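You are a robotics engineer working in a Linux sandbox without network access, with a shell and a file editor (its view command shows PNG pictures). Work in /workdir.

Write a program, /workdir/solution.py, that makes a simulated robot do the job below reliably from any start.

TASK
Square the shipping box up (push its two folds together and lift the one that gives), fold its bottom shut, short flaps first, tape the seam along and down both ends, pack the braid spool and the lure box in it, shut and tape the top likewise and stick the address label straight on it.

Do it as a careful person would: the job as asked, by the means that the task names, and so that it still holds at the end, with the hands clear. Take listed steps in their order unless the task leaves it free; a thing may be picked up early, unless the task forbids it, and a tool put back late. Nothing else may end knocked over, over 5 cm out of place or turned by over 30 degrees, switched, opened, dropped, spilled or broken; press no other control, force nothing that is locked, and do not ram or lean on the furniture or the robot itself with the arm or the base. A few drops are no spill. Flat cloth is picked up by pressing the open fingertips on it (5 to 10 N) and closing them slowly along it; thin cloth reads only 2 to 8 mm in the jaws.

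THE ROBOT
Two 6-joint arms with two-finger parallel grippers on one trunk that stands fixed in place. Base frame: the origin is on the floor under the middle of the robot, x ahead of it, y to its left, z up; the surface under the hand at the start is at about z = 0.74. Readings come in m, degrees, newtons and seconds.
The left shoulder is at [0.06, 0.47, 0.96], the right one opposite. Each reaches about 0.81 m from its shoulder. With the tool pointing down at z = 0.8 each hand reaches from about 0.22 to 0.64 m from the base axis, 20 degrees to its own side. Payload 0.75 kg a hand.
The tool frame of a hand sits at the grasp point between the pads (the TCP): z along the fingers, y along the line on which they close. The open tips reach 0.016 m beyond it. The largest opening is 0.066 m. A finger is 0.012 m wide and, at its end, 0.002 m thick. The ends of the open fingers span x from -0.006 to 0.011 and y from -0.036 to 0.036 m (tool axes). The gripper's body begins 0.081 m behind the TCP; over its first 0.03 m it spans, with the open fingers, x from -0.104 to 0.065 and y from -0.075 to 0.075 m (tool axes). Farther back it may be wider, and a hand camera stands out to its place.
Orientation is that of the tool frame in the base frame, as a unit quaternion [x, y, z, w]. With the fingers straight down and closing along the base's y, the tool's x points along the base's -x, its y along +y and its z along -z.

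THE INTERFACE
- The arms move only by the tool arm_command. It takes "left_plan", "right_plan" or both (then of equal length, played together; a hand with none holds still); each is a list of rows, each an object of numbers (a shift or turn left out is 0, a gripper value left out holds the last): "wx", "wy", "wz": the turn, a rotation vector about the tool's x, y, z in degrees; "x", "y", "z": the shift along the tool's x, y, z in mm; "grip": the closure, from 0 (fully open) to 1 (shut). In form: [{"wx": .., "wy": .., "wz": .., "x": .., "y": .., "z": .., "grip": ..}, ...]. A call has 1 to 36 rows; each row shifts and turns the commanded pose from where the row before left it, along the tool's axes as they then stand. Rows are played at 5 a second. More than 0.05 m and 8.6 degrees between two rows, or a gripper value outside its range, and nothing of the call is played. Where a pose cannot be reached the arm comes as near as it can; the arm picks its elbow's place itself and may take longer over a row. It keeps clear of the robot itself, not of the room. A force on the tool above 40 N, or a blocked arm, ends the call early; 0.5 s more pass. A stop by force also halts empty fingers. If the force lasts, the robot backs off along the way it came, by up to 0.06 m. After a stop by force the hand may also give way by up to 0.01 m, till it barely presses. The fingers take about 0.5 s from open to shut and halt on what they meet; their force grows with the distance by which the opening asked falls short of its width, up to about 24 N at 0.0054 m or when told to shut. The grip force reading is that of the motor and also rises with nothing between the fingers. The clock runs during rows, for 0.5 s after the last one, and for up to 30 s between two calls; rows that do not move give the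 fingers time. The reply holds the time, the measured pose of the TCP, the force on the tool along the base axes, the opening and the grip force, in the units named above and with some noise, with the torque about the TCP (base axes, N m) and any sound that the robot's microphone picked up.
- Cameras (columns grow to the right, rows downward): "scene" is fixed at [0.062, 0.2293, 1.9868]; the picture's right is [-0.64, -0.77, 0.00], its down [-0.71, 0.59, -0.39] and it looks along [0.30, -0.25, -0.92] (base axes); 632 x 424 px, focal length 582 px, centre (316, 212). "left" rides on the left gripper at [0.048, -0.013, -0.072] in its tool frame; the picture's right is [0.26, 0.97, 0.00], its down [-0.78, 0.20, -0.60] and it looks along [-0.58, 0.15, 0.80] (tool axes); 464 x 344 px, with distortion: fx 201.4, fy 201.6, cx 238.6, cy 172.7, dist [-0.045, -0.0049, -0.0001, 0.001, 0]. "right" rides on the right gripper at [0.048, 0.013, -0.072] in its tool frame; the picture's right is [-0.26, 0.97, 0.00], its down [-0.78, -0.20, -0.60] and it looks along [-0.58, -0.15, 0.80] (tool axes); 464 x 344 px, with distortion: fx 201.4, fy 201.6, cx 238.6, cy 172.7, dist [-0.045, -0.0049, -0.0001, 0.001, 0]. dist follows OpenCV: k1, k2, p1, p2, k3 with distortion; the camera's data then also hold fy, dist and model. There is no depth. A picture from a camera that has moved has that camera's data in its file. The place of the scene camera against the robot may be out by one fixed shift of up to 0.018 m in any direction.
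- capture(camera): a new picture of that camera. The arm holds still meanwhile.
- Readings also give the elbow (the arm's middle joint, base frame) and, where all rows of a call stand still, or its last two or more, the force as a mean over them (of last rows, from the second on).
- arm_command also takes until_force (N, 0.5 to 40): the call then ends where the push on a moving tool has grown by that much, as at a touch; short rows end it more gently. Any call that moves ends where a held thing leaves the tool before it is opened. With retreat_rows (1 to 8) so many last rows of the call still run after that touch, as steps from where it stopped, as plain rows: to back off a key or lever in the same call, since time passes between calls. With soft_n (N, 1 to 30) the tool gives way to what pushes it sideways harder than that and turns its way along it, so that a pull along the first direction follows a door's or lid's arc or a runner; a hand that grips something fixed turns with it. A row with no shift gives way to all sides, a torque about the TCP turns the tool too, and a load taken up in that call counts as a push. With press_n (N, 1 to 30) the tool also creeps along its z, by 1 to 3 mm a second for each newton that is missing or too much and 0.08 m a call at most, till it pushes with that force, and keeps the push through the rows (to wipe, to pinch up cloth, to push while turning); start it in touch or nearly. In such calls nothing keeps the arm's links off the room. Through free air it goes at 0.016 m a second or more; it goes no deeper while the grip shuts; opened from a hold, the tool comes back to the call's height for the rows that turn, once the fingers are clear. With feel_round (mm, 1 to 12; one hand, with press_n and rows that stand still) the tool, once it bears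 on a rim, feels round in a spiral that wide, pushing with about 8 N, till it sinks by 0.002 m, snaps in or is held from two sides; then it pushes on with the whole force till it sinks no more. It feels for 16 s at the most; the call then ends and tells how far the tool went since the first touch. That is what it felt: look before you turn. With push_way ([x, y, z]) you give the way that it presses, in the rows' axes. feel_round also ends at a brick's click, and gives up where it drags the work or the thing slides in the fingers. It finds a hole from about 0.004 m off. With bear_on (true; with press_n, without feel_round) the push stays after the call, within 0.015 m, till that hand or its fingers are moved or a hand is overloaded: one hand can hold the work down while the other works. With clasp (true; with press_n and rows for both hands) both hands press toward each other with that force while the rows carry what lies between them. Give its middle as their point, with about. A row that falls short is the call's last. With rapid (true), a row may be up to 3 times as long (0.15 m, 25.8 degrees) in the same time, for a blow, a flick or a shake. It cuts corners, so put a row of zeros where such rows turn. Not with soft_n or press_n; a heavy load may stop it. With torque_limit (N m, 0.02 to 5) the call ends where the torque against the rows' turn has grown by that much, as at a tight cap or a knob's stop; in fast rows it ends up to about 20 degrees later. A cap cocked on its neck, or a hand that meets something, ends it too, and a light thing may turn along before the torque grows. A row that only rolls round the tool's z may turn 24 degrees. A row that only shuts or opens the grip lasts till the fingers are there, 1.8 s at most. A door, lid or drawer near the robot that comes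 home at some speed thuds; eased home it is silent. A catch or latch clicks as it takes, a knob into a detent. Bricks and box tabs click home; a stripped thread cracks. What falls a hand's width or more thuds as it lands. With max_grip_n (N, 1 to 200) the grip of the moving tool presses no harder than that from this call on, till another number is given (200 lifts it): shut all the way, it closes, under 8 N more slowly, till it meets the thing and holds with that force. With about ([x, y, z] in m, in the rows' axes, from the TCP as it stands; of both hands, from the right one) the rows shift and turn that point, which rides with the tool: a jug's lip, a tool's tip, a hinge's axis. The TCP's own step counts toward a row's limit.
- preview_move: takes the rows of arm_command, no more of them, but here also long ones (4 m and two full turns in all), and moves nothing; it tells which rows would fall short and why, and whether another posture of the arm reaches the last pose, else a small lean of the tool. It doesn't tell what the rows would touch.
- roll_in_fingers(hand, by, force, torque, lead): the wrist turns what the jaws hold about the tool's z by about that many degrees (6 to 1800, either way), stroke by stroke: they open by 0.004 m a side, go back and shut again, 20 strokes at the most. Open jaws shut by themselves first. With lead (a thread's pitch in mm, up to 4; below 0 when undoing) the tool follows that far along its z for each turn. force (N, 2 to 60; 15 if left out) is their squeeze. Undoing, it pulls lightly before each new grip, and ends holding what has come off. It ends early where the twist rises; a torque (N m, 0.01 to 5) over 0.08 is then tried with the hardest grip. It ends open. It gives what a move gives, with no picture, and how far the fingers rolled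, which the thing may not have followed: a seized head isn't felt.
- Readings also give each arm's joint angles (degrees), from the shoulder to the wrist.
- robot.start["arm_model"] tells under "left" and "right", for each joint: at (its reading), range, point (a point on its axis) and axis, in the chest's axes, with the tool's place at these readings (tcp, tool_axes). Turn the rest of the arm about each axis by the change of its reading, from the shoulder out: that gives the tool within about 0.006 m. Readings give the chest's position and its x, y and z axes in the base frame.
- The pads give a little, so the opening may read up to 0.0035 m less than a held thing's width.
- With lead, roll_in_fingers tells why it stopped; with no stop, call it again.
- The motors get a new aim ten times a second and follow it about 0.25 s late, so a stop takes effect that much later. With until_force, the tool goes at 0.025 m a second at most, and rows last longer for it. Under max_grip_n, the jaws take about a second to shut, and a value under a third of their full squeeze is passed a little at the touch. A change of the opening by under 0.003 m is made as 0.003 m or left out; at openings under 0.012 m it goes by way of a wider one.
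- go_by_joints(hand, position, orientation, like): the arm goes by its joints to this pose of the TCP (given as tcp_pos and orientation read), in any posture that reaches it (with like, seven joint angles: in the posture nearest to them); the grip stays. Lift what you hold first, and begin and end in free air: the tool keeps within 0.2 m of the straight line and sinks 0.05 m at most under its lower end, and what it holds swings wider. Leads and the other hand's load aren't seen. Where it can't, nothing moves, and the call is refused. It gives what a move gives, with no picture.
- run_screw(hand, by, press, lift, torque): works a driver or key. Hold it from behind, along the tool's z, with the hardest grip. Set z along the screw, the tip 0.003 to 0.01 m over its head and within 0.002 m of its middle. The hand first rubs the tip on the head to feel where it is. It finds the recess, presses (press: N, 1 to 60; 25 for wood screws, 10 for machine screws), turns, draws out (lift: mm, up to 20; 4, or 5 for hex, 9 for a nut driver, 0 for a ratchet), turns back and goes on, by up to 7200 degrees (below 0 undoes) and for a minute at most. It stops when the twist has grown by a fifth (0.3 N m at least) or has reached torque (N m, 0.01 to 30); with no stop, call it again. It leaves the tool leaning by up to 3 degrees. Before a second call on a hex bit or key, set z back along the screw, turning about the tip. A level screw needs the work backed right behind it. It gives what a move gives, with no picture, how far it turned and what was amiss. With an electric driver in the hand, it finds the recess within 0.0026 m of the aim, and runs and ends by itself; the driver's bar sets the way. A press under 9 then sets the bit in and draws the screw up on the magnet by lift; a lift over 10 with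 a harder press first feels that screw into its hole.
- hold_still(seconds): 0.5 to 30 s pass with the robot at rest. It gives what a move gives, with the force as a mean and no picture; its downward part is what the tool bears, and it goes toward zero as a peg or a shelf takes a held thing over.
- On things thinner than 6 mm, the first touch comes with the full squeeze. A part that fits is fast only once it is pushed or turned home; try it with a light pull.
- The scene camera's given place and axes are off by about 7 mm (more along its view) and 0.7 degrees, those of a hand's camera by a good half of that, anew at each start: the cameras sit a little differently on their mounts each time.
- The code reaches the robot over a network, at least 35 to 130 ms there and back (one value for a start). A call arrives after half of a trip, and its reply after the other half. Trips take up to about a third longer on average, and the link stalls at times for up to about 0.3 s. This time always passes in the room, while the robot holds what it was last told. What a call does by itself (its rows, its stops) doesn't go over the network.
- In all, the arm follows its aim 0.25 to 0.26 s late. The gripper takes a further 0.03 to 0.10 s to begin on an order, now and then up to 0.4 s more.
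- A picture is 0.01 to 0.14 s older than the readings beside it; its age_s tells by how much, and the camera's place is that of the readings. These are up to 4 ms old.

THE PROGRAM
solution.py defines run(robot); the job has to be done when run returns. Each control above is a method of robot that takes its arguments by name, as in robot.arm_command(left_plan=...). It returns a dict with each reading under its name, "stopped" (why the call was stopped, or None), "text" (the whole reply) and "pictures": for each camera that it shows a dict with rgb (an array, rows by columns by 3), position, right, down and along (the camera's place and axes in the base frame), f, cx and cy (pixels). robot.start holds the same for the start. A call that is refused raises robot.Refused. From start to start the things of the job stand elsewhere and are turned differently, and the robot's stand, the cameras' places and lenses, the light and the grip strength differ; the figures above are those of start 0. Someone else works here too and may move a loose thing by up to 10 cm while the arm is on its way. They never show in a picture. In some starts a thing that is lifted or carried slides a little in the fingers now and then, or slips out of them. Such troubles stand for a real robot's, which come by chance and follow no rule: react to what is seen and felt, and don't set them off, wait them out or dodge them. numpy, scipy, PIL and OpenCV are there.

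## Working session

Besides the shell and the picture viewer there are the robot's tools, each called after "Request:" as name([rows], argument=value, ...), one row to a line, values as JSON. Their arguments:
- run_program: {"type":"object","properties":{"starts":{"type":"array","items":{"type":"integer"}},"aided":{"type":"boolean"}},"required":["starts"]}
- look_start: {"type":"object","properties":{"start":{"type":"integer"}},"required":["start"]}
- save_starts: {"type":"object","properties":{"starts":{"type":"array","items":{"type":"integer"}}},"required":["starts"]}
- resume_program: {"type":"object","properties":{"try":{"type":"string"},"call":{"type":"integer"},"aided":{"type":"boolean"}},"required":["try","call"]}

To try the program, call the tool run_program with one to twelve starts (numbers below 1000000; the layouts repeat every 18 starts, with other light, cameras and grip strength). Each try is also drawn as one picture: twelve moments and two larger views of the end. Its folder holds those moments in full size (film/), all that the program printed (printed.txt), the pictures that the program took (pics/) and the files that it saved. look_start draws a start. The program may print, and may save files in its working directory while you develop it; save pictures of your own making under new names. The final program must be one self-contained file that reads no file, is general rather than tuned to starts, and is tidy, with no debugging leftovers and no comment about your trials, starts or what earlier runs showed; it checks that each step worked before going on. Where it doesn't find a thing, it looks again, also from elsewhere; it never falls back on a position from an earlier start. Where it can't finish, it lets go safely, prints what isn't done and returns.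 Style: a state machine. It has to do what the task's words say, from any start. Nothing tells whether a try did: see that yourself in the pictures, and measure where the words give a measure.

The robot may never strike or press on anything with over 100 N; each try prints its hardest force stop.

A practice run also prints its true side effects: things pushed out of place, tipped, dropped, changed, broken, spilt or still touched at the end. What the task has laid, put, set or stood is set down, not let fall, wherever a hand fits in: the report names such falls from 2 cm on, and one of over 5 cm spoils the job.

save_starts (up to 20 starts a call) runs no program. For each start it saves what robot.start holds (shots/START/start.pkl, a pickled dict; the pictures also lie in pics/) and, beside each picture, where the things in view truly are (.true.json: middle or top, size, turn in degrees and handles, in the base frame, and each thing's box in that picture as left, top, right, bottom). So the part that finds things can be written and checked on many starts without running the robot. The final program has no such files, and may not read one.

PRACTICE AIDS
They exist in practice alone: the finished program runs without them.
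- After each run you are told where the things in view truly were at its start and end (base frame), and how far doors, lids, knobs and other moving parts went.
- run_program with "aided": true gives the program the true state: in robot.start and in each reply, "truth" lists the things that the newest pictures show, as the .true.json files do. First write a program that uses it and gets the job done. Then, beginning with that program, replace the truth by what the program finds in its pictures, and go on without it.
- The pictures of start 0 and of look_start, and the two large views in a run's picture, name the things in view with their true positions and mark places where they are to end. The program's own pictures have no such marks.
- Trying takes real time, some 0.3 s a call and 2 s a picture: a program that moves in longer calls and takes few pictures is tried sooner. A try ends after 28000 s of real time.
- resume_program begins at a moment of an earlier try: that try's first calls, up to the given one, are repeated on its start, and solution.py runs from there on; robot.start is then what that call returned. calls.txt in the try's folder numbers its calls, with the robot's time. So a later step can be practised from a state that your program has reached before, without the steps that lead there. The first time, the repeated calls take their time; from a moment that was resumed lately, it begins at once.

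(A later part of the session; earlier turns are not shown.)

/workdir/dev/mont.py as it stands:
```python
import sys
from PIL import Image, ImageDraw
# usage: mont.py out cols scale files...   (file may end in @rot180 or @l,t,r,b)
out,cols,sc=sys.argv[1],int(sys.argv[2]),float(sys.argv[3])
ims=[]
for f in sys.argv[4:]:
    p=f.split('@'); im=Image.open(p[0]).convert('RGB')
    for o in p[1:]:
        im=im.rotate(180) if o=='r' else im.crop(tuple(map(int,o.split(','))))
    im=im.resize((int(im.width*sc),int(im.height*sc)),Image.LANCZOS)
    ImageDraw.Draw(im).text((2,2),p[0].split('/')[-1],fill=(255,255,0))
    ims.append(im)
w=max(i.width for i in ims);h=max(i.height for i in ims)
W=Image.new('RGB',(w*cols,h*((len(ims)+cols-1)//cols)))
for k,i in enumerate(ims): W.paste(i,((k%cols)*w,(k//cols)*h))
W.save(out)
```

View /tmp/a.png

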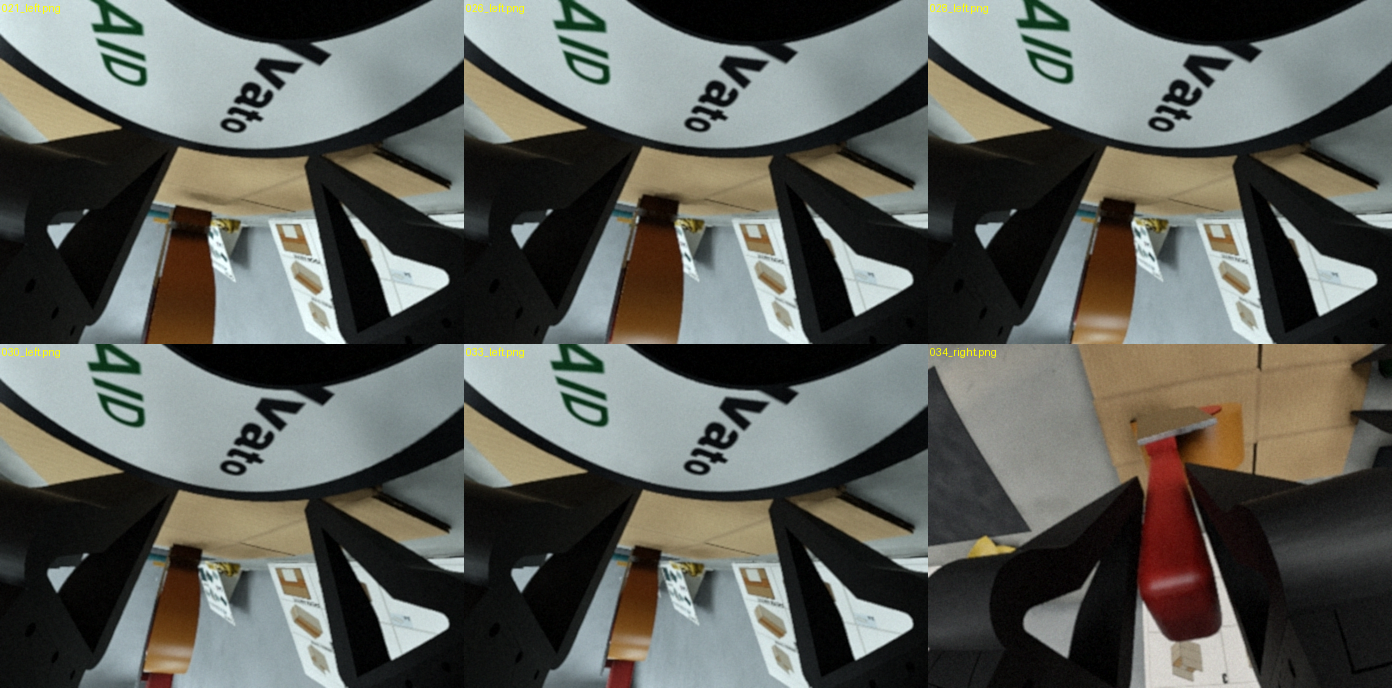

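```bash
cd /workdir; ls; ls dev; cat dev/lib.py; cat dev/util.py
```

```text
dev
pics
runs
shots
solution.py
start0
L
P
b.py
e1.py
e2.py
e3.py
e4.py
e5.py
f1.py
f2.py
f3.py
f4.py
f5.py
fitlag.py
layouts.py
lib.py
lib0.py
lib1.py
mont.py
t.py
util.py
import math, time, json, pickle
import numpy as np
import cv2
from scipy.spatial.transform import Rotation as Rot
np.set_printoptions(suppress=True, linewidth=200)
X, Y, Z = np.eye(3)
def V(*a): return np.array(a, float)
def unit(v):
    v = np.asarray(v, float); return v / np.linalg.norm(v)
def frame(z, y):
    z = unit(z); y = np.asarray(y, float); y = unit(y - z * (y @ z))
    return np.column_stack([np.cross(y, z), y, z])
def frame_x(z, x):
    z = unit(z); x = np.asarray(x, float); x = unit(x - z * (x @ z))
    return np.column_stack([x, np.cross(z, x), z])
def rot(axis, deg):
    return Rot.from_rotvec(unit(axis) * math.radians(deg)).as_matrix()
def sind(a): return math.sin(math.radians(a))
def cosd(a): return math.cos(math.radians(a))
def angle_between(A,B): return math.degrees(Rot.from_matrix(A.T@B).magnitude())
DOWN = frame([0,0,-1],[0,1,0])
SH = {'left':V(0.06,0.47,0.96),'right':V(0.06,-0.47,0.96)}
L1,L2,L3,OFF=0.3059,0.300,0.1998,11.31
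LO=V(-175,-104,2,-175,-105,-175); HI=V(175,70,178,175,126,175)
def ik_all(h,p,R):
    """joint sets (waist, shoulder, elbow, roll, wrist, twist), right-arm sign convention"""
    w=p-L3*R[:,2]-SH[h]
    r=math.hypot(w[0],w[1]); d=np.linalg.norm(w)
    if d>L1+L2-0.002 or d<0.06: return []
    q1=math.degrees(math.atan2(w[1],w[0]))
    bend=180-math.degrees(math.acos((L1*L1+L2*L2-d*d)/(2*L1*L2)))
    up=math.degrees(math.atan2(r,w[2]))-math.degrees(math.acos((L1*L1+d*d-L2*L2)/(2*L1*d)))
    q2=up-OFF; q3=bend+OFF
    F=rot(Z,q1)@rot(Y,q2+q3)
    M=F.T@R
    out=[]
    b=math.degrees(math.acos(max(-1,min(1,M[2,2]))))
    a=math.degrees(math.atan2(M[1,2],M[0,2])); c=math.degrees(math.atan2(M[2,1],-M[2,0]))
    for a_,b_,c_ in ((a,b,c),(a+180,-b,c+180)):
        out.append(V(q1,q2,q3,(a_+180)%360-180,b_,(c_+180)%360-180))
    return out
def margin(q): return float(np.min(np.minimum(q-LO,HI-q)))
def ik(h,p,R,near=None):
    s=ik_all(h,np.asarray(p,float),R)
    if not s: return None
    if near is None: return s[0]
    return min(s,key=lambda q:np.abs(q-near)[3:].sum())
def fk(h,q):
    Rw=rot(Z,q[0]); e=SH[h]+Rw@rot(Y,q[1]+OFF)@Z*L1
    F=Rw@rot(Y,q[1]+q[2]); w=e+F@Z*L2
    R=F@rot(Z,q[3])@rot(Y,q[4])@rot(Z,q[5])
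    return w+R@Z*L3,R,e,w
def lerp(a,b,n):
    rv=Rot.from_matrix(a[1].T@b[1]).as_rotvec()
    return [(a[0]+(b[0]-a[0])*k/n, a[1]@Rot.from_rotvec(rv*k/n).as_matrix()) for k in range(1,n+1)]

LOG=open('log.txt','w') if __name__!='lib' else None
def log(*a):
    print(*a,file=LOG,flush=True)
HANDS=('left','right')
FRIC=V(0.3,0.55,0.5,0.3,0.15,0.3)
def sag(h,q):
    p,R,e,w=fk(h,q); out=rot(Z,q[0])@X
    re,rw,rt=(e-SH[h])@out,(w-e)@out,(p-w)@out
    return V(0,0.4-3.2*re-3.0*rw-1.3*rt,-0.55,0,-0.17-2.3*rt,0)
class Arm:
    def __init__(s,h,pose):
        s.h=h; s.want=s.cmd=pose; s.q=ik(h,*pose); s.way=np.zeros(6); s.bias=np.zeros(6)
    def aim(s,pose):
        q=ik(s.h,*pose,s.q)
        if q is None or margin(q)<0 or np.abs(q-s.q).max()>40:
            log('   IK?',s.h,pose[0].round(3),s.q.round(),None if q is None else q.round())
            if q is None: s.want=s.cmd=pose; return pose
        s.way=np.clip(s.way+(q-s.q)/0.3,-1,1); s.q=q; s.want=pose
        s.cmd=fk(s.h,q+sag(s.h,q)+FRIC*s.way+s.bias)[:2]
        return s.cmd
class Bot:
    def __init__(s, robot):
        s.r = robot; s.last = robot.start; s.truth=robot.start.get('truth'); s.n=0
        if 'left_tcp_pos' not in s.last: s.last=robot.hold_still(seconds=0.5); s.n+=1
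        s.arm = {h: Arm(h,s.pose(h)) for h in HANDS}; s.mem={}; s.hist={}
        if RESUME:
            n,(arms,s.mem)=pickle.loads(RESUME); s.n+=n
            for h in HANDS: s.arm[h].__dict__.update(arms[h])
    def snap(s):
        s.hist[s.n]=pickle.loads(pickle.dumps(({h:s.arm[h].__dict__ for h in HANDS},s.mem))); pickle.dump(s.hist,open('hist.pkl','wb'))
    def pose(s, h):
        return np.array(s.last[h+'_tcp_pos'], float), Rot.from_quat(s.last[h+'_orientation']).as_matrix()
    def want(s,h): return s.arm[h].want
    def force(s,h): return np.array(s.last[h+'_ft_force'])
    def call(s,name,**kw):
        r=getattr(s.r,name)(**kw); s.n+=1
        if 'truth' in r: s.truth=r['truth']
        if 'left_tcp_pos' in r: s.last=r
        return r
    def report(s,hands,tag=''):
        for h in hands:
            p,R=s.pose(h); w=s.arm[h].want
            f=lambda v:' '.join(str(int(round(x))) for x in v)
            log(f"#{s.n} {tag} {h[0]} {f(p*1000)} e {f((p-w[0])*1000)} F {f(s.last[h+'_ft_force'])} w{s.last[h+'_gripper_width']*1000:.0f} |q {f(s.arm[h].q)} r {f(np.degrees(Rot.from_matrix(R@w[1].T).as_rotvec()))}")
        extra=[l for l in s.last['text'].split('\n') if not l.startswith(('t:','left_','right_','chest','left joints','right joints','stops so far','stopped in'))]
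        if extra or s.last['stopped']: log('    !!',str(s.last['stopped'])[:150],str(extra)[:150])
    def sync(s,h,p,R,like=None):
        a=s.arm[h]; a.q=ik(h,p,R) if like is None else ik(h,p,R,like); c=a.aim((np.array(p,float),R))
        kw={}
        if like is not None:
            q=a.q*(V(-1,1,1,-1,1,-1) if h=='left' else 1); kw['like']=[float(x) for x in np.insert(q,2,0)]
        s.call('go_by_joints',hand=h,position=[float(x) for x in c[0]],orientation=[float(x) for x in Rot.from_matrix(c[1]).as_quat()],**kw)
        s.report([h],'sync'); s.snap()
    def play(s,paths,grip=None,tag='',**kw):
        n=max(len(p) for p in paths.values())
        for i in range(0,n,36):
            plans={}
            for h,path in paths.items():
                a=s.arm[h]; rows=[]
                for w in (list(path)+[path[-1]]*(n-len(path)))[i:i+36]:
                    p,R=a.cmd; c=a.aim(w[:2])
                    d=R.T@(c[0]-p)*1000; rv=np.degrees(Rot.from_matrix(R.T@c[1]).as_rotvec())
                    row=dict(x=d[0],y=d[1],z=d[2],wx=rv[0],wy=rv[1],wz=rv[2])
                    if len(w)>2 and w[2] is not None: row['grip']=w[2]
                    elif grip and h in grip: row['grip']=grip[h]
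                    rows.append({k:round(float(v),4) for k,v in row.items()})
                plans[h+'_plan']=rows
            s.call('arm_command',**plans,**kw)
            s.report(paths,tag)
            if s.last['stopped']:
                for h in paths:
                    a=s.arm[h]; a.want=a.cmd=s.pose(h); q=ik(h,*a.want,a.q); a.q=a.q if q is None else q
            s.snap()
            if s.last['stopped']: break
        return s.last
    def move(s, step=0.03, ang=6.5, grip=None, n=1, **kw):
        t = {h:kw.pop(h) for h in HANDS if h in kw}
        t = {h:(s.want(h)[0] if p is None else np.array(p,float), s.want(h)[1] if R is None else R) for h,(p,R) in t.items()}
        for h in grip or {}: t.setdefault(h,s.want(h))
        for h,(p,R) in t.items():
            p0,R0=s.want(h)
            n=max(n,math.ceil(np.linalg.norm(p-p0)/step),math.ceil(angle_between(R0,R)/ang))
        return s.play({h:lerp(s.want(h),w,n) for h,w in t.items()},grip=grip,**kw)
    def via(s,h,*poses,step=0.03,ang=6.5,**kw):
        return s.play({h:chain(s.want(h),poses,step,ang)},**kw)
    def settle(s,*hs,tol=0.0015,tries=2):
        for _ in range(tries):
            off=[h for h in hs if np.linalg.norm(s.pose(h)[0]-s.want(h)[0])>tol]
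            if not off: return
            for h in off:
                a=s.arm[h]; q=ik(h,*s.pose(h),a.q)
                if q is None: continue
                e=np.clip(a.q-q,-1.5,1.5); e[3:]*=abs(sind(a.q[4]))>0.3; m=np.abs(e)>0.08
                a.way[m]=np.sign(e[m]); a.bias+=0.8*e*m
            s.play({h:[s.want(h)]*2 for h in off},tag='settle')
    def rel(s,**kw):
        for h in HANDS:
            if h in kw: kw[h]=(s.want(h)[0]+np.array(kw[h],float),None)
        return s.move(**kw)
    def jpath(s,h,p,R,flip=False):
        q0=s.arm[h].q; q1=ik_all(h,np.array(p,float),R)[1 if flip else 0]
        n=1
        while True:
            path=[fk(h,q0+(q1-q0)*k/n)[:2] for k in range(n+1)]
            if all(np.linalg.norm(a[0]-b[0])<0.035 and angle_between(a[1],b[1])<6.5 for a,b in zip(path,path[1:])): break
            n+=1
        return path[1:]
    def jmove(s,h,p,R,flip=False,grip=None):
        return s.play({h:s.jpath(h,p,R,flip)},grip=None if grip is None else {h:grip})
    def wait(s,t):
        s.call('hold_still',seconds=t); s.snap()
    def cap(s,*cs):
        for c in cs:
            r=s.call('capture',camera=c); log(f'#{s.n} cap {c}'); s.snap()
        return r['pictures'][c]
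    def thing(s,name):
        for t in s.truth:
            if t['name']==name: return t
    def box(s):
        o=[]
        for t in s.truth or []:
            if t['name'].startswith('shipping box'):
                nm=''.join(w[0] if w not in('back','bottom') else w[:2] for w in t['name'].split()[2:])
                if 'now' in t:
                    if abs(t['now'])>=1 and nm!='baw': o.append(f"{nm}={t['now']:.0f}")
                elif not nm: o.append(f"BOX{t['centre']} y{t['yaw']:.0f} t{t.get('tilt')}")
        log('   ',' '.join(sorted(o)))
def chain(start,poses,step=0.03,ang=6.5):
    out=[]
    for w in poses:
        w=(np.array(w[0],float),start[1] if w[1] is None else w[1])+tuple(w[2:])
        n=max(1,math.ceil(np.linalg.norm(w[0]-start[0])/step),math.ceil(angle_between(start[1],w[1])/ang))
        out+=[x+tuple(w[2:]) for x in lerp(start,w,n)]; start=w
    return out

def run(robot):
    b=Bot(robot)
    try: exp(b)
    finally: b.snap()
def jac(h,q):
    p,R,e,w=fk(h,q); Rw=rot(Z,q[0]); F=Rw@rot(Y,q[1]+q[2])
    axes=[Z,Rw@Y,Rw@Y,F@Z,F@rot(Z,q[3])@Y,R@Z]; pts=[SH[h],SH[h],e,w,w,w]
    return np.column_stack([np.r_[np.cross(a,p-o),a] for a,o in zip(axes,pts)])
TIP=V(0,0,0.016)
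def at(tip,R,off=TIP): return (np.asarray(tip,float)-R@off,R)
def lean(d,deg,R=DOWN):
    """tool whose wrist leans toward horizontal direction d"""
    return rot(np.cross(Z,unit(d)),deg)@R
CAMP={'left':V(0.048,-0.013,-0.072),'right':V(0.048,0.013,-0.072)}
CAMA={'left':V(-0.58,0.15,0.80),'right':V(-0.58,-0.15,0.80)}
def look_pose(h,target,R,dist,up=14):
    a=unit(rot(V(-CAMA[h][1],CAMA[h][0],0),up)@CAMA[h])
    return np.asarray(target)-R@(a*dist+CAMP[h]),R
def gun(b):
    t=b.thing('red tape gun'); log('    gun',t and (t['centre'],t['yaw'],t.get('tilt'),t.get('handles')))
def blank(b):
    w=b.thing('shipping box back wall'); a=math.atan2(-w['axis'][1],-w['axis'][0]); B=rot(Z,math.degrees(a))
    c=V(*w['centre'])+B@V(0,0.17,0); c[2]=0.74
    return c,B
```

```bash
cd /workdir/dev; cat f3.py; cat f4.py; cat b.py; cat L; cat P; ls ../runs | tail -30; ls ../runs/027_start0
```

```text
def exp(b):
    t=b.thing('red tape gun'); G=rot(Z,t['yaw']); hp=V(*t['handles'][0])
    b.sync('left',V(0.33,0.3,1.05),DOWN); b.sync('right',V(0.33,-0.3,1.0),DOWN)
    g=hp+G@V(-0.012,0,0); g[2]=0.762; R=G@DOWN
    b.move(right=(g+V(0,0,0.09),R)); b.settle('right')
    b.move(right=(g,R),step=0.015); b.settle('right')
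    b.move(grip={'right':1},n=3); gun(b)
    r=0.24
    for a0 in (0,30,60):
        b.play({'right':[(g+G@V(r*(1-cosd(a))*0.6,0,r*sind(a)),R) for a in range(a0+5,a0+31,5)]}); gun(b)
    b.rel(right=(0,0,0.04)); gun(b)
    b.move(right=(V(0.38,-0.2,1.06),DOWN)); gun(b); b.cap('right')
    p,R=look_pose('left',V(0.38,-0.2,0.86),frame_x(V(0.1,-1,0.3),Z),0.225); log(p,ik('left',p,R))
    b.jmove('left',p+V(0,0.1,0.0),R); b.move(left=(p,R))
    for a in (0,45,90,135):
        b.move(right=(None,rot(Z,a)@DOWN)); b.cap('left'); gun(b)
def exp(b):
    RL=lean(V(-0.2,1,0),35,rot(Z,-80)@DOWN)
    b.move(left=at(V(0.39,0.0,0.79),RL),right=(V(0.39,-0.16,1.04),DOWN)); b.move(left=at(V(0.39,0.0,0.735),RL),step=0.005)
    b.cap('left'); gun(b)
    for z in (1.03,1.02,1.012):
        b.move(right=(V(0.39,-0.16,z),DOWN),step=0.003); gun(b)
    b.cap('left')
    for y in (-0.2,-0.24,-0.28):
        b.move(right=(V(0.39,y,1.012),DOWN),step=0.008); gun(b); b.cap('left')
    b.cap('right')
import sys,pickle,glob
# b.py exp.py [try call]
src=open('/workdir/dev/lib.py').read()
res=None
files=[a for a in sys.argv[1:] if a.endswith('.py')]; rest=[a for a in sys.argv[1:] if not a.endswith('.py')]
if rest:
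    d=glob.glob(f'/workdir/runs/{int(rest[0]):03d}_*')[0]; n=int(rest[1])
    res=pickle.dumps((n,pickle.load(open(d+'/hist.pkl','rb'))[n])); print(d.split('/')[-1],n)
open('/workdir/solution.py','w').write(src+f'\nRESUME={res!r}\n'+'\n'.join(open('/workdir/dev/'+f).read() for f in files))
#!/bin/bash
# L [try] : show the log of a try without joints
d=$(ls -d /workdir/runs/${1:-}* | tail -1); echo $d; sed 's/ |q.*//' $d/log.txt | grep -v ' cap '; tail -5 $d/printed.txt | cut -c1-300
#!/bin/bash
# P cols scale [glob] : montage of the last try's pictures
d=$(ls -d /workdir/runs/${T:-}* | tail -1); python3 /workdir/dev/mont.py /tmp/a.png $1 $2 $(ls $d/pics/*${3:-}.png | grep -v /000_ | sed "s/\$/${4:-}/")
002_start0
003_start0
004_start0
005_start0
006_start17
007_start7
008_start7
009_start7
010_start4
011_start4
012_start0
013_start0
014_start0
015_start0
016_start4
017_start4
018_start4
019_start4
020_start11
021_start4
022_start4
023_start4
024_start4
025_start4
026_start0
027_start0
calls.txt
film
film.png
hist.pkl
log.txt
pics
printed.txt
solution.py
```

View /workdir/start0/pics/000_scene.png

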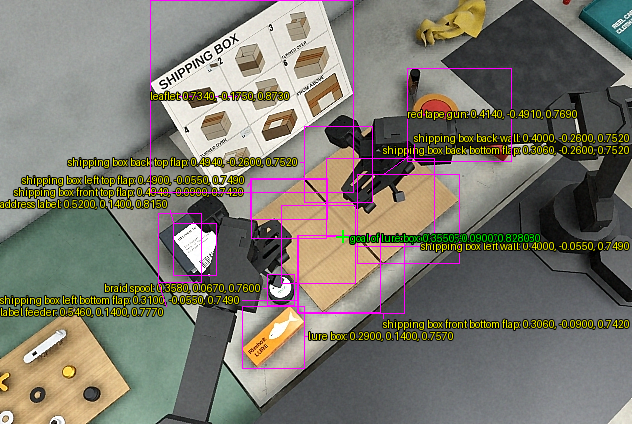

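```bash
cd /workdir; ls runs/026_start0/pics runs/027_start0/pics; dev/L 026 | tail -30; dev/L 027; python3 -c "
import json
d=json.load(open('/workdir/shots/0/pics/000_scene.true.json'))
for t in (d if isinstance(d,list) else d.get('things',d)): print(t)
"
```

```text
runs/026_start0/pics:
000_left.json
000_left.png
000_right.json
000_right.png
000_scene.json
000_scene.png
017_right.json
017_right.png
022_left.json
022_left.png
024_left.json
024_left.png
027_left.json
027_left.png
029_left.json
029_left.png

runs/027_start0/pics:
021_left.json
021_left.png
026_left.json
026_left.png
028_left.json
028_left.png
030_left.json
030_left.png
033_left.json
033_left.png
034_right.json
034_right.png
#1 sync l 332 297 1049 e 2 -3 -1 F 5 -4 2 w66
#2 sync r 332 -297 999 e 2 3 -1 F 5 4 1 w66
#3  r 315 -527 850 e 2 -1 -2 F 2 0 3 w66
#4 settle r 314 -525 853 e 0 1 1 F 6 0 -2 w66
#5  r 312 -526 765 e -1 0 3 F 0 0 3 w66
#6 settle r 316 -526 762 e 2 0 0 F -4 -1 3 w66
#7 settle r 314 -525 761 e 0 1 -1 F -3 2 2 w66
#8  r 314 -525 761 e 0 1 -1 F -3 2 2 w23
    gun ([0.414, -0.49, 0.769], 9.0, 0, [[0.324, -0.521, 0.769]])
#9  r 332 -523 880 e -1 0 -2 F 0 -1 -7 w22
    gun ([0.421, -0.477, 0.834], 15.0, 29, [[0.347, -0.515, 0.88]])
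#10  r 382 -513 966 e -2 0 -4 F -5 0 -4 w22
    gun ([0.444, -0.474, 0.879], 18.0, 57, [[0.4, -0.506, 0.957]])
#11  r 452 -500 998 e -3 1 -4 F -8 -1 -5 w22
    gun ([0.487, -0.468, 0.893], 22.0, 75, [[0.469, -0.493, 0.983]])
#12  r 452 -500 1035 e -3 1 -7 F 1 0 -8 w22
    gun ([0.461, -0.474, 0.922], 112.0, 90, [[0.467, -0.494, 1.015]])
#13  r 376 -198 1053 e -4 2 -7 F -6 -5 -7 w22
    gun ([0.391, -0.188, 0.939], -99.0, 90, [[0.393, -0.203, 1.033]])
[ 0.40039623 -0.0956857   0.95576738] [ -49.41985217   51.40081426   80.8292494  -143.49458729   67.05321728  -27.3678273 ]
#15  l 400 4 954 e -1 0 -2 F -1 2 2 w66
#16  l 398 -97 957 e -2 -1 1 F -5 6 4 w66
#17  r 377 -198 1054 e -3 2 -6 F -6 -6 -8 w22
    gun ([0.392, -0.188, 0.939], -100.0, 90, [[0.394, -0.203, 1.033]])
#19  r 377 -198 1055 e -3 2 -5 F -6 -4 -7 w22
    gun ([0.372, -0.179, 0.942], 159.0, 90, [[0.388, -0.191, 1.035]])
#21  r 379 -197 1055 e -1 3 -5 F -3 -2 -5 w22
    gun ([0.354, -0.186, 0.943], 158.0, 88, [[0.377, -0.187, 1.035]])
#23  r 377 -197 1055 e -3 3 -5 F -5 -4 -7 w22
    gun ([0.345, -0.207, 0.944], 178.0, 85, [[0.366, -0.194, 1.036]])
/workdir/runs/027_start0
#14  l 389 8 805 e 1 0 2 F -5 5 2 w66
#14  r 389 -160 1034 e -1 -1 -6 F -7 -7 -8 w22
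#15  l 393 1 767 e 5 -8 19 F -4 8 16 w66
    gun ([0.405, -0.152, 0.92], -98.0, 90, [[0.407, -0.166, 1.014]])
#17  r 390 -160 1023 e -1 0 -7 F 3 2 -1 w22
    gun ([0.405, -0.152, 0.909], -100.0, 91, [[0.407, -0.166, 1.003]])
#18  r 389 -158 1019 e -1 2 -1 F 4 6 8 w22
    gun ([0.405, -0.151, 0.904], -87.0, 90, [[0.407, -0.164, 0.999]])
#19  r 389 -156 1018 e -1 4 6 F 2 5 14 w22
    gun ([0.405, -0.15, 0.904], -85.0, 90, [[0.406, -0.162, 0.998]])
#21  r 390 -198 1018 e 0 2 6 F 5 7 9 w22
    gun ([0.406, -0.191, 0.904], -84.0, 90, [[0.407, -0.203, 0.998]])
#23  r 390 -237 1018 e -1 3 6 F 5 5 8 w22
    gun ([0.405, -0.229, 0.904], -80.0, 90, [[0.406, -0.242, 0.998]])
#25  r 390 -277 1018 e 0 3 6 F 4 4 9 w22
    gun ([0.405, -0.268, 0.904], -78.0, 90, [[0.406, -0.281, 0.999]])
{'name': 'shipping box', 'centre': [0.4, -0.09, 0.742], 'size': [0.24, 0.101, 0.004], 'yaw': -90.0, 'tilt': 0, 'foot_top_z': [0.74, 0.743]}
{'name': 'braid spool', 'centre': [0.358, 0.067, 0.76], 'size': [0.056, 0.056, 0.04], 'yaw': -87.0, 'tilt': 0, 'foot_top_z': [0.74, 0.78], 'box': [267, 274, 294, 305]}
{'name': 'shipping box inside', 'top': [0.355, -0.09, 0.828], 'size': [0.228, 0.158], 'yaw': -90.0}
{'name': 'lure box', 'centre': [0.29, 0.14, 0.757], 'size': [0.13, 0.045, 0.035], 'yaw': -87.0, 'tilt': 0, 'foot_top_z': [0.74, 0.775], 'box': [242, 306, 304, 368]}
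{'name': 'address label', 'centre': [0.52, 0.14, 0.815], 'size': [0.076, 0.114, 0.0], 'yaw': -90.0, 'tilt': 0, 'foot_top_z': [0.814, 0.816], 'box': [173, 223, 216, 275]}
{'name': 'shipping box front bottom flap', 'centre': [0.306, -0.09, 0.742], 'handles': [[0.271, -0.051, 0.742]], 'moves': 'turns', 'axis': [0.0, 1.0, 0.0], 'pivot': [0.349, -0.09, 0.742], 'now': 0.0, 'shut_open': [90.0, 0.0], 'box': [298, 235, 404, 313]}
{'name': 'shipping box left bottom flap', 'centre': [0.31, -0.055, 0.749], 'handles': [[0.275, -0.082, 0.75]], 'moves': 'turns', 'axis': [0.0, -1.0, 0.03], 'pivot': [0.353, -0.055, 0.749], 'now': 0.0, 'shut_open': [90.0, 0.0], 'box': [297, 235, 380, 312]}
{'name': 'shipping box back bottom flap', 'centre': [0.306, -0.26, 0.752], 'handles': [[0.271, -0.299, 0.752]], 'moves': 'turns', 'axis': [0.0, -1.0, 0.0], 'pivot': [0.349, -0.26, 0.752], 'now': 0.0, 'shut_open': [90.0, 0.0], 'box': [357, 174, 459, 263]}
{'name': 'shipping box left wall', 'centre': [0.4, -0.055, 0.749], 'moves': 'turns', 'axis': [-1.0, 0.0, 0.0], 'pivot': [0.4, -0.14, 0.75], 'now': 2.0, 'shut_open': [90.0, 0.0], 'box': [281, 205, 355, 283]}
{'name': 'shipping box back wall', 'centre': [0.4, -0.26, 0.752], 'moves': 'turns', 'axis': [-1.0, 0.0, 0.0], 'pivot': [0.4, -0.38, 0.75], 'now': 178.0, 'shut_open': [90.0, 0.0], 'box': [326, 158, 434, 236]}
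{'name': 'shipping box front top flap', 'centre': [0.494, -0.09, 0.742], 'handles': [[0.529, -0.09, 0.742]], 'moves': 'turns', 'axis': [0.0, -1.0, 0.0], 'pivot': [0.451, -0.09, 0.742], 'now': 0.0, 'shut_open': [90.0, 0.0], 'box': [250, 178, 327, 219]}
{'name': 'shipping box left top flap', 'centre': [0.49, -0.055, 0.749], 'handles': [[0.525, -0.055, 0.749]], 'moves': 'turns', 'axis': [0.0, 1.0, -0.03], 'pivot': [0.447, -0.055, 0.749], 'now': 0.0, 'shut_open': [90.0, 0.0], 'box': [251, 179, 326, 238]}
{'name': 'shipping box back top flap', 'centre': [0.494, -0.26, 0.752], 'handles': [[0.529, -0.26, 0.752]], 'moves': 'turns', 'axis': [0.0, 1.0, 0.0], 'pivot': [0.451, -0.26, 0.752], 'now': 0.0, 'shut_open': [90.0, 0.0], 'box': [304, 126, 372, 202]}
{'name': 'label feeder', 'centre': [0.546, 0.14, 0.777], 'size': [0.12, 0.118, 0.075], 'yaw': -90.0, 'tilt': 0, 'foot_top_z': [0.74, 0.815], 'box': [158, 213, 201, 282]}
{'name': 'red tape gun', 'centre': [0.414, -0.491, 0.769], 'size': [0.307, 0.125, 0.058], 'yaw': 10.0, 'tilt': 0, 'foot_top_z': [0.74, 0.798], 'handles': [[0.325, -0.524, 0.769]], 'box': [407, 68, 511, 161]}
{'name': 'leaflet', 'centre': [0.734, -0.175, 0.873], 'size': [0.42, 0.193, 0.265], 'yaw': -90.0, 'tilt': 0, 'foot_top_z': [0.74, 1.005], 'box': [150, 0, 353, 192]}
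```

```bash
cd /workdir; python3 dev/mont.py /tmp/a.png 2 1.5 runs/026_start0/pics/022_left.png runs/026_start0/pics/024_left.png runs/026_start0/pics/027_left.png runs/026_start0/pics/029_left.png
```

```text
(no output)
```

View /tmp/a.png

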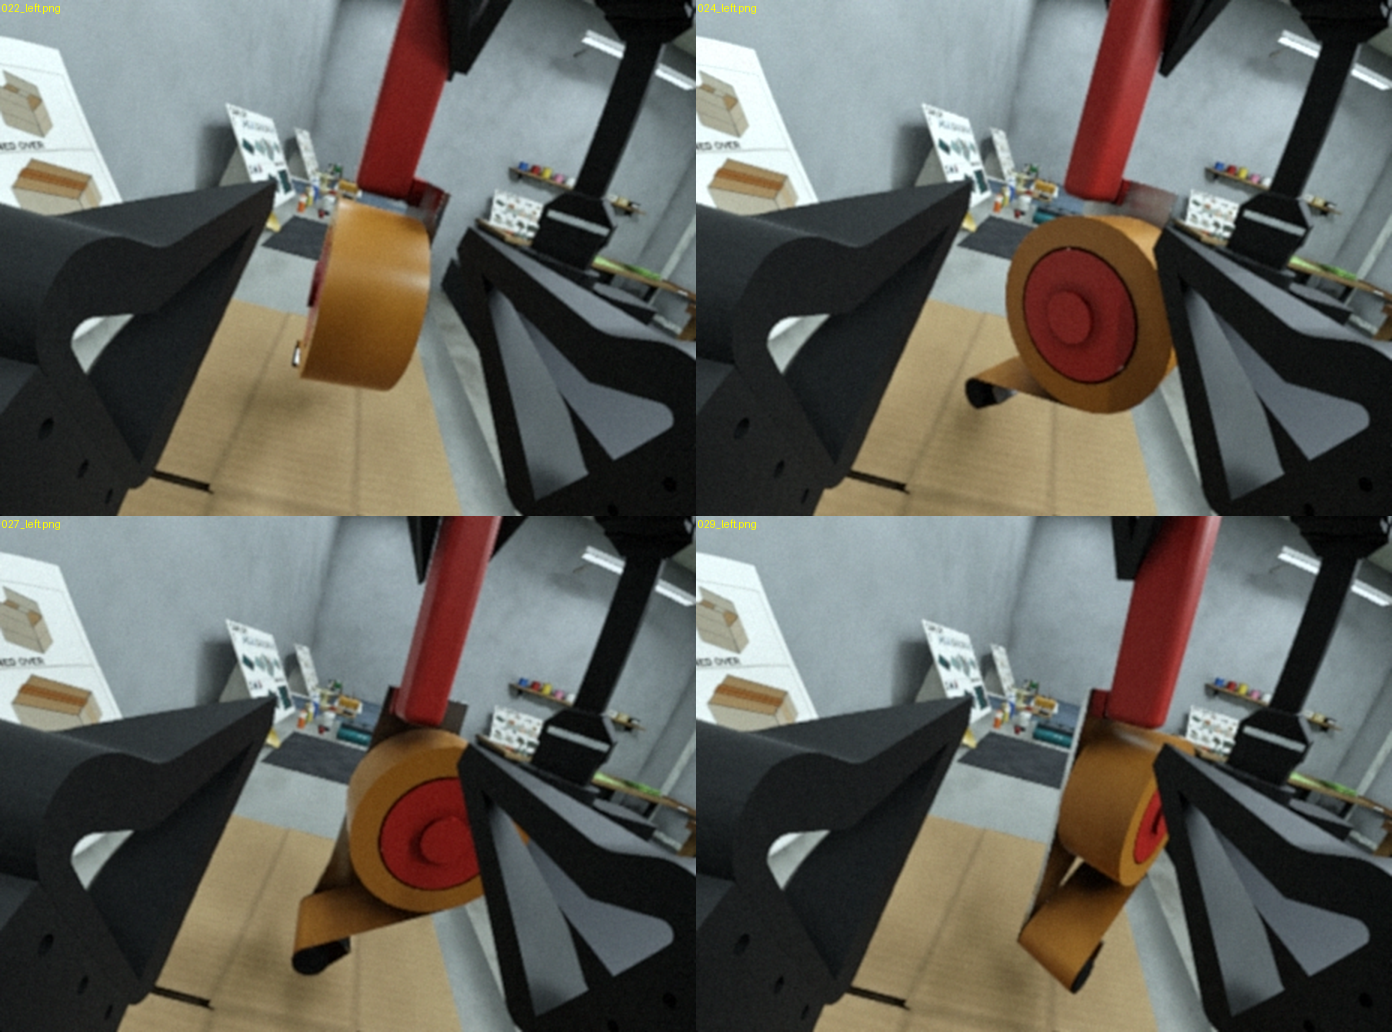

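```bash
cd /workdir; for d in runs/00[2-9]* runs/01[0-9]*; do echo $d $(ls $d/pics | grep png | tr '\n' ' '); done; grep -l "gun" runs/*/solution.py
```

```text
runs/002_start0 000_left.png 000_right.png 000_scene.png 002_right.png 004_right.png 007_right.png 009_right.png 013_right.png 014_left.png 015_scene.png 017_right.png 018_left.png 022_right.png 024_right.png 025_left.png 027_right.png 028_left.png
runs/003_start0 000_left.png 000_right.png 000_scene.png 003_left.png 004_right.png 014_left.png 015_right.png 016_scene.png 029_left.png 030_right.png 031_scene.png 038_left.png 039_right.png 040_scene.png
runs/004_start0 000_left.png 000_right.png 000_scene.png 014_scene.png 021_scene.png
runs/005_start0 032_left.png 033_right.png 043_left.png 044_right.png
runs/006_start17 000_left.png 000_right.png 000_scene.png 005_left.png 007_left.png 010_left.png 012_left.png 013_scene.png
runs/007_start7 000_left.png 000_right.png 000_scene.png 019_scene.png 020_left.png 021_right.png
runs/008_start7 000_left.png 000_right.png 000_scene.png 032_scene.png 033_left.png 034_right.png
runs/009_start7 037_right.png 038_left.png 044_right.png 045_left.png
runs/010_start4 000_left.png 000_right.png 000_scene.png 005_right.png 009_right.png 017_right.png 028_right.png 029_scene.png
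runs/011_start4 000_left.png 000_right.png 000_scene.png
runs/012_start0 000_left.png 000_right.png 000_scene.png 012_right.png 018_scene.png 019_right.png
runs/013_start0 000_left.png 000_right.png 000_scene.png
runs/014_start0 000_left.png 000_right.png 000_scene.png 005_right.png 011_right.png 016_right.png 020_right.png 022_right.png 025_left.png 026_scene.png
runs/015_start0 000_left.png 000_right.png 000_scene.png 011_right.png 015_right.png
runs/016_start4 000_left.png 000_right.png 000_scene.png 011_right.png 015_right.png
runs/017_start4 000_left.png 000_right.png 000_scene.png 011_right.png 016_right.png
runs/018_start4 030_scene.png
runs/019_start4 020_right.png 023_right.png
runs/014_start0/solution.py
runs/016_start4/solution.py
runs/017_start4/solution.py
runs/018_start4/solution.py
runs/019_start4/solution.py
runs/020_start11/solution.py
runs/021_start4/solution.py
runs/022_start4/solution.py
runs/023_start4/solution.py
runs/024_start4/solution.py
runs/025_start4/solution.py
runs/026_start0/solution.py
runs/027_start0/solution.py
```

```bash
cd /workdir; python3 dev/mont.py /tmp/a.png 2 1.5 runs/002_start0/pics/002_right.png runs/002_start0/pics/004_right.png runs/002_start0/pics/007_right.png runs/002_start0/pics/009_right.png
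```

```text
(no output)
```

View /tmp/a.png

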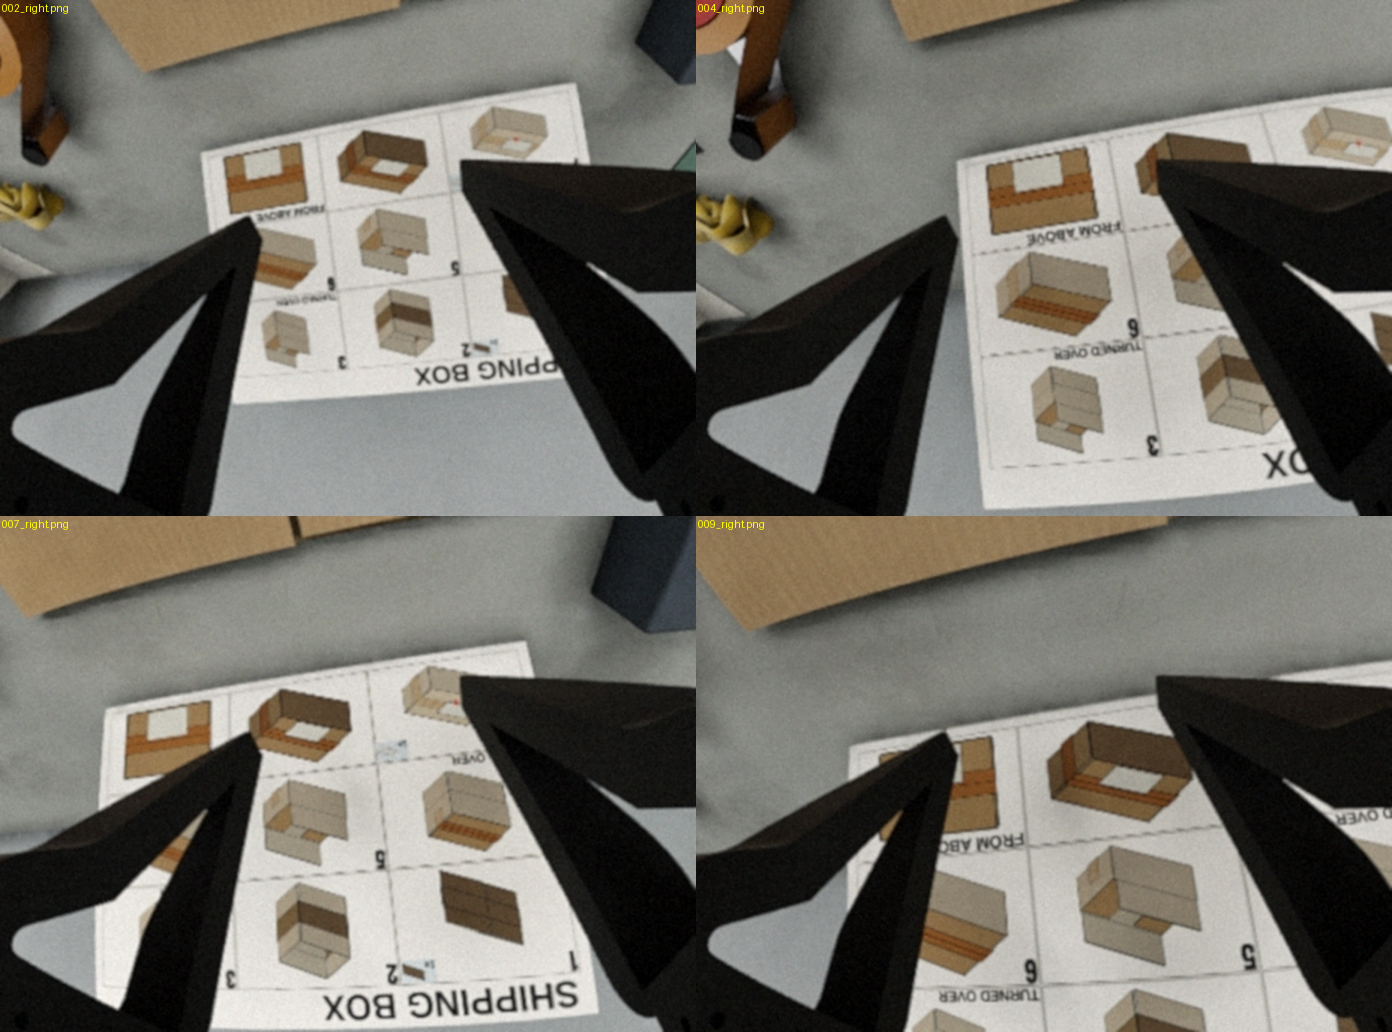

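```bash
cd /workdir; python3 dev/mont.py /tmp/a.png 2 1.5 runs/002_start0/pics/013_right.png runs/002_start0/pics/017_right.png runs/002_start0/pics/022_right.png runs/002_start0/pics/024_right.png
```

```text
(no output)
```

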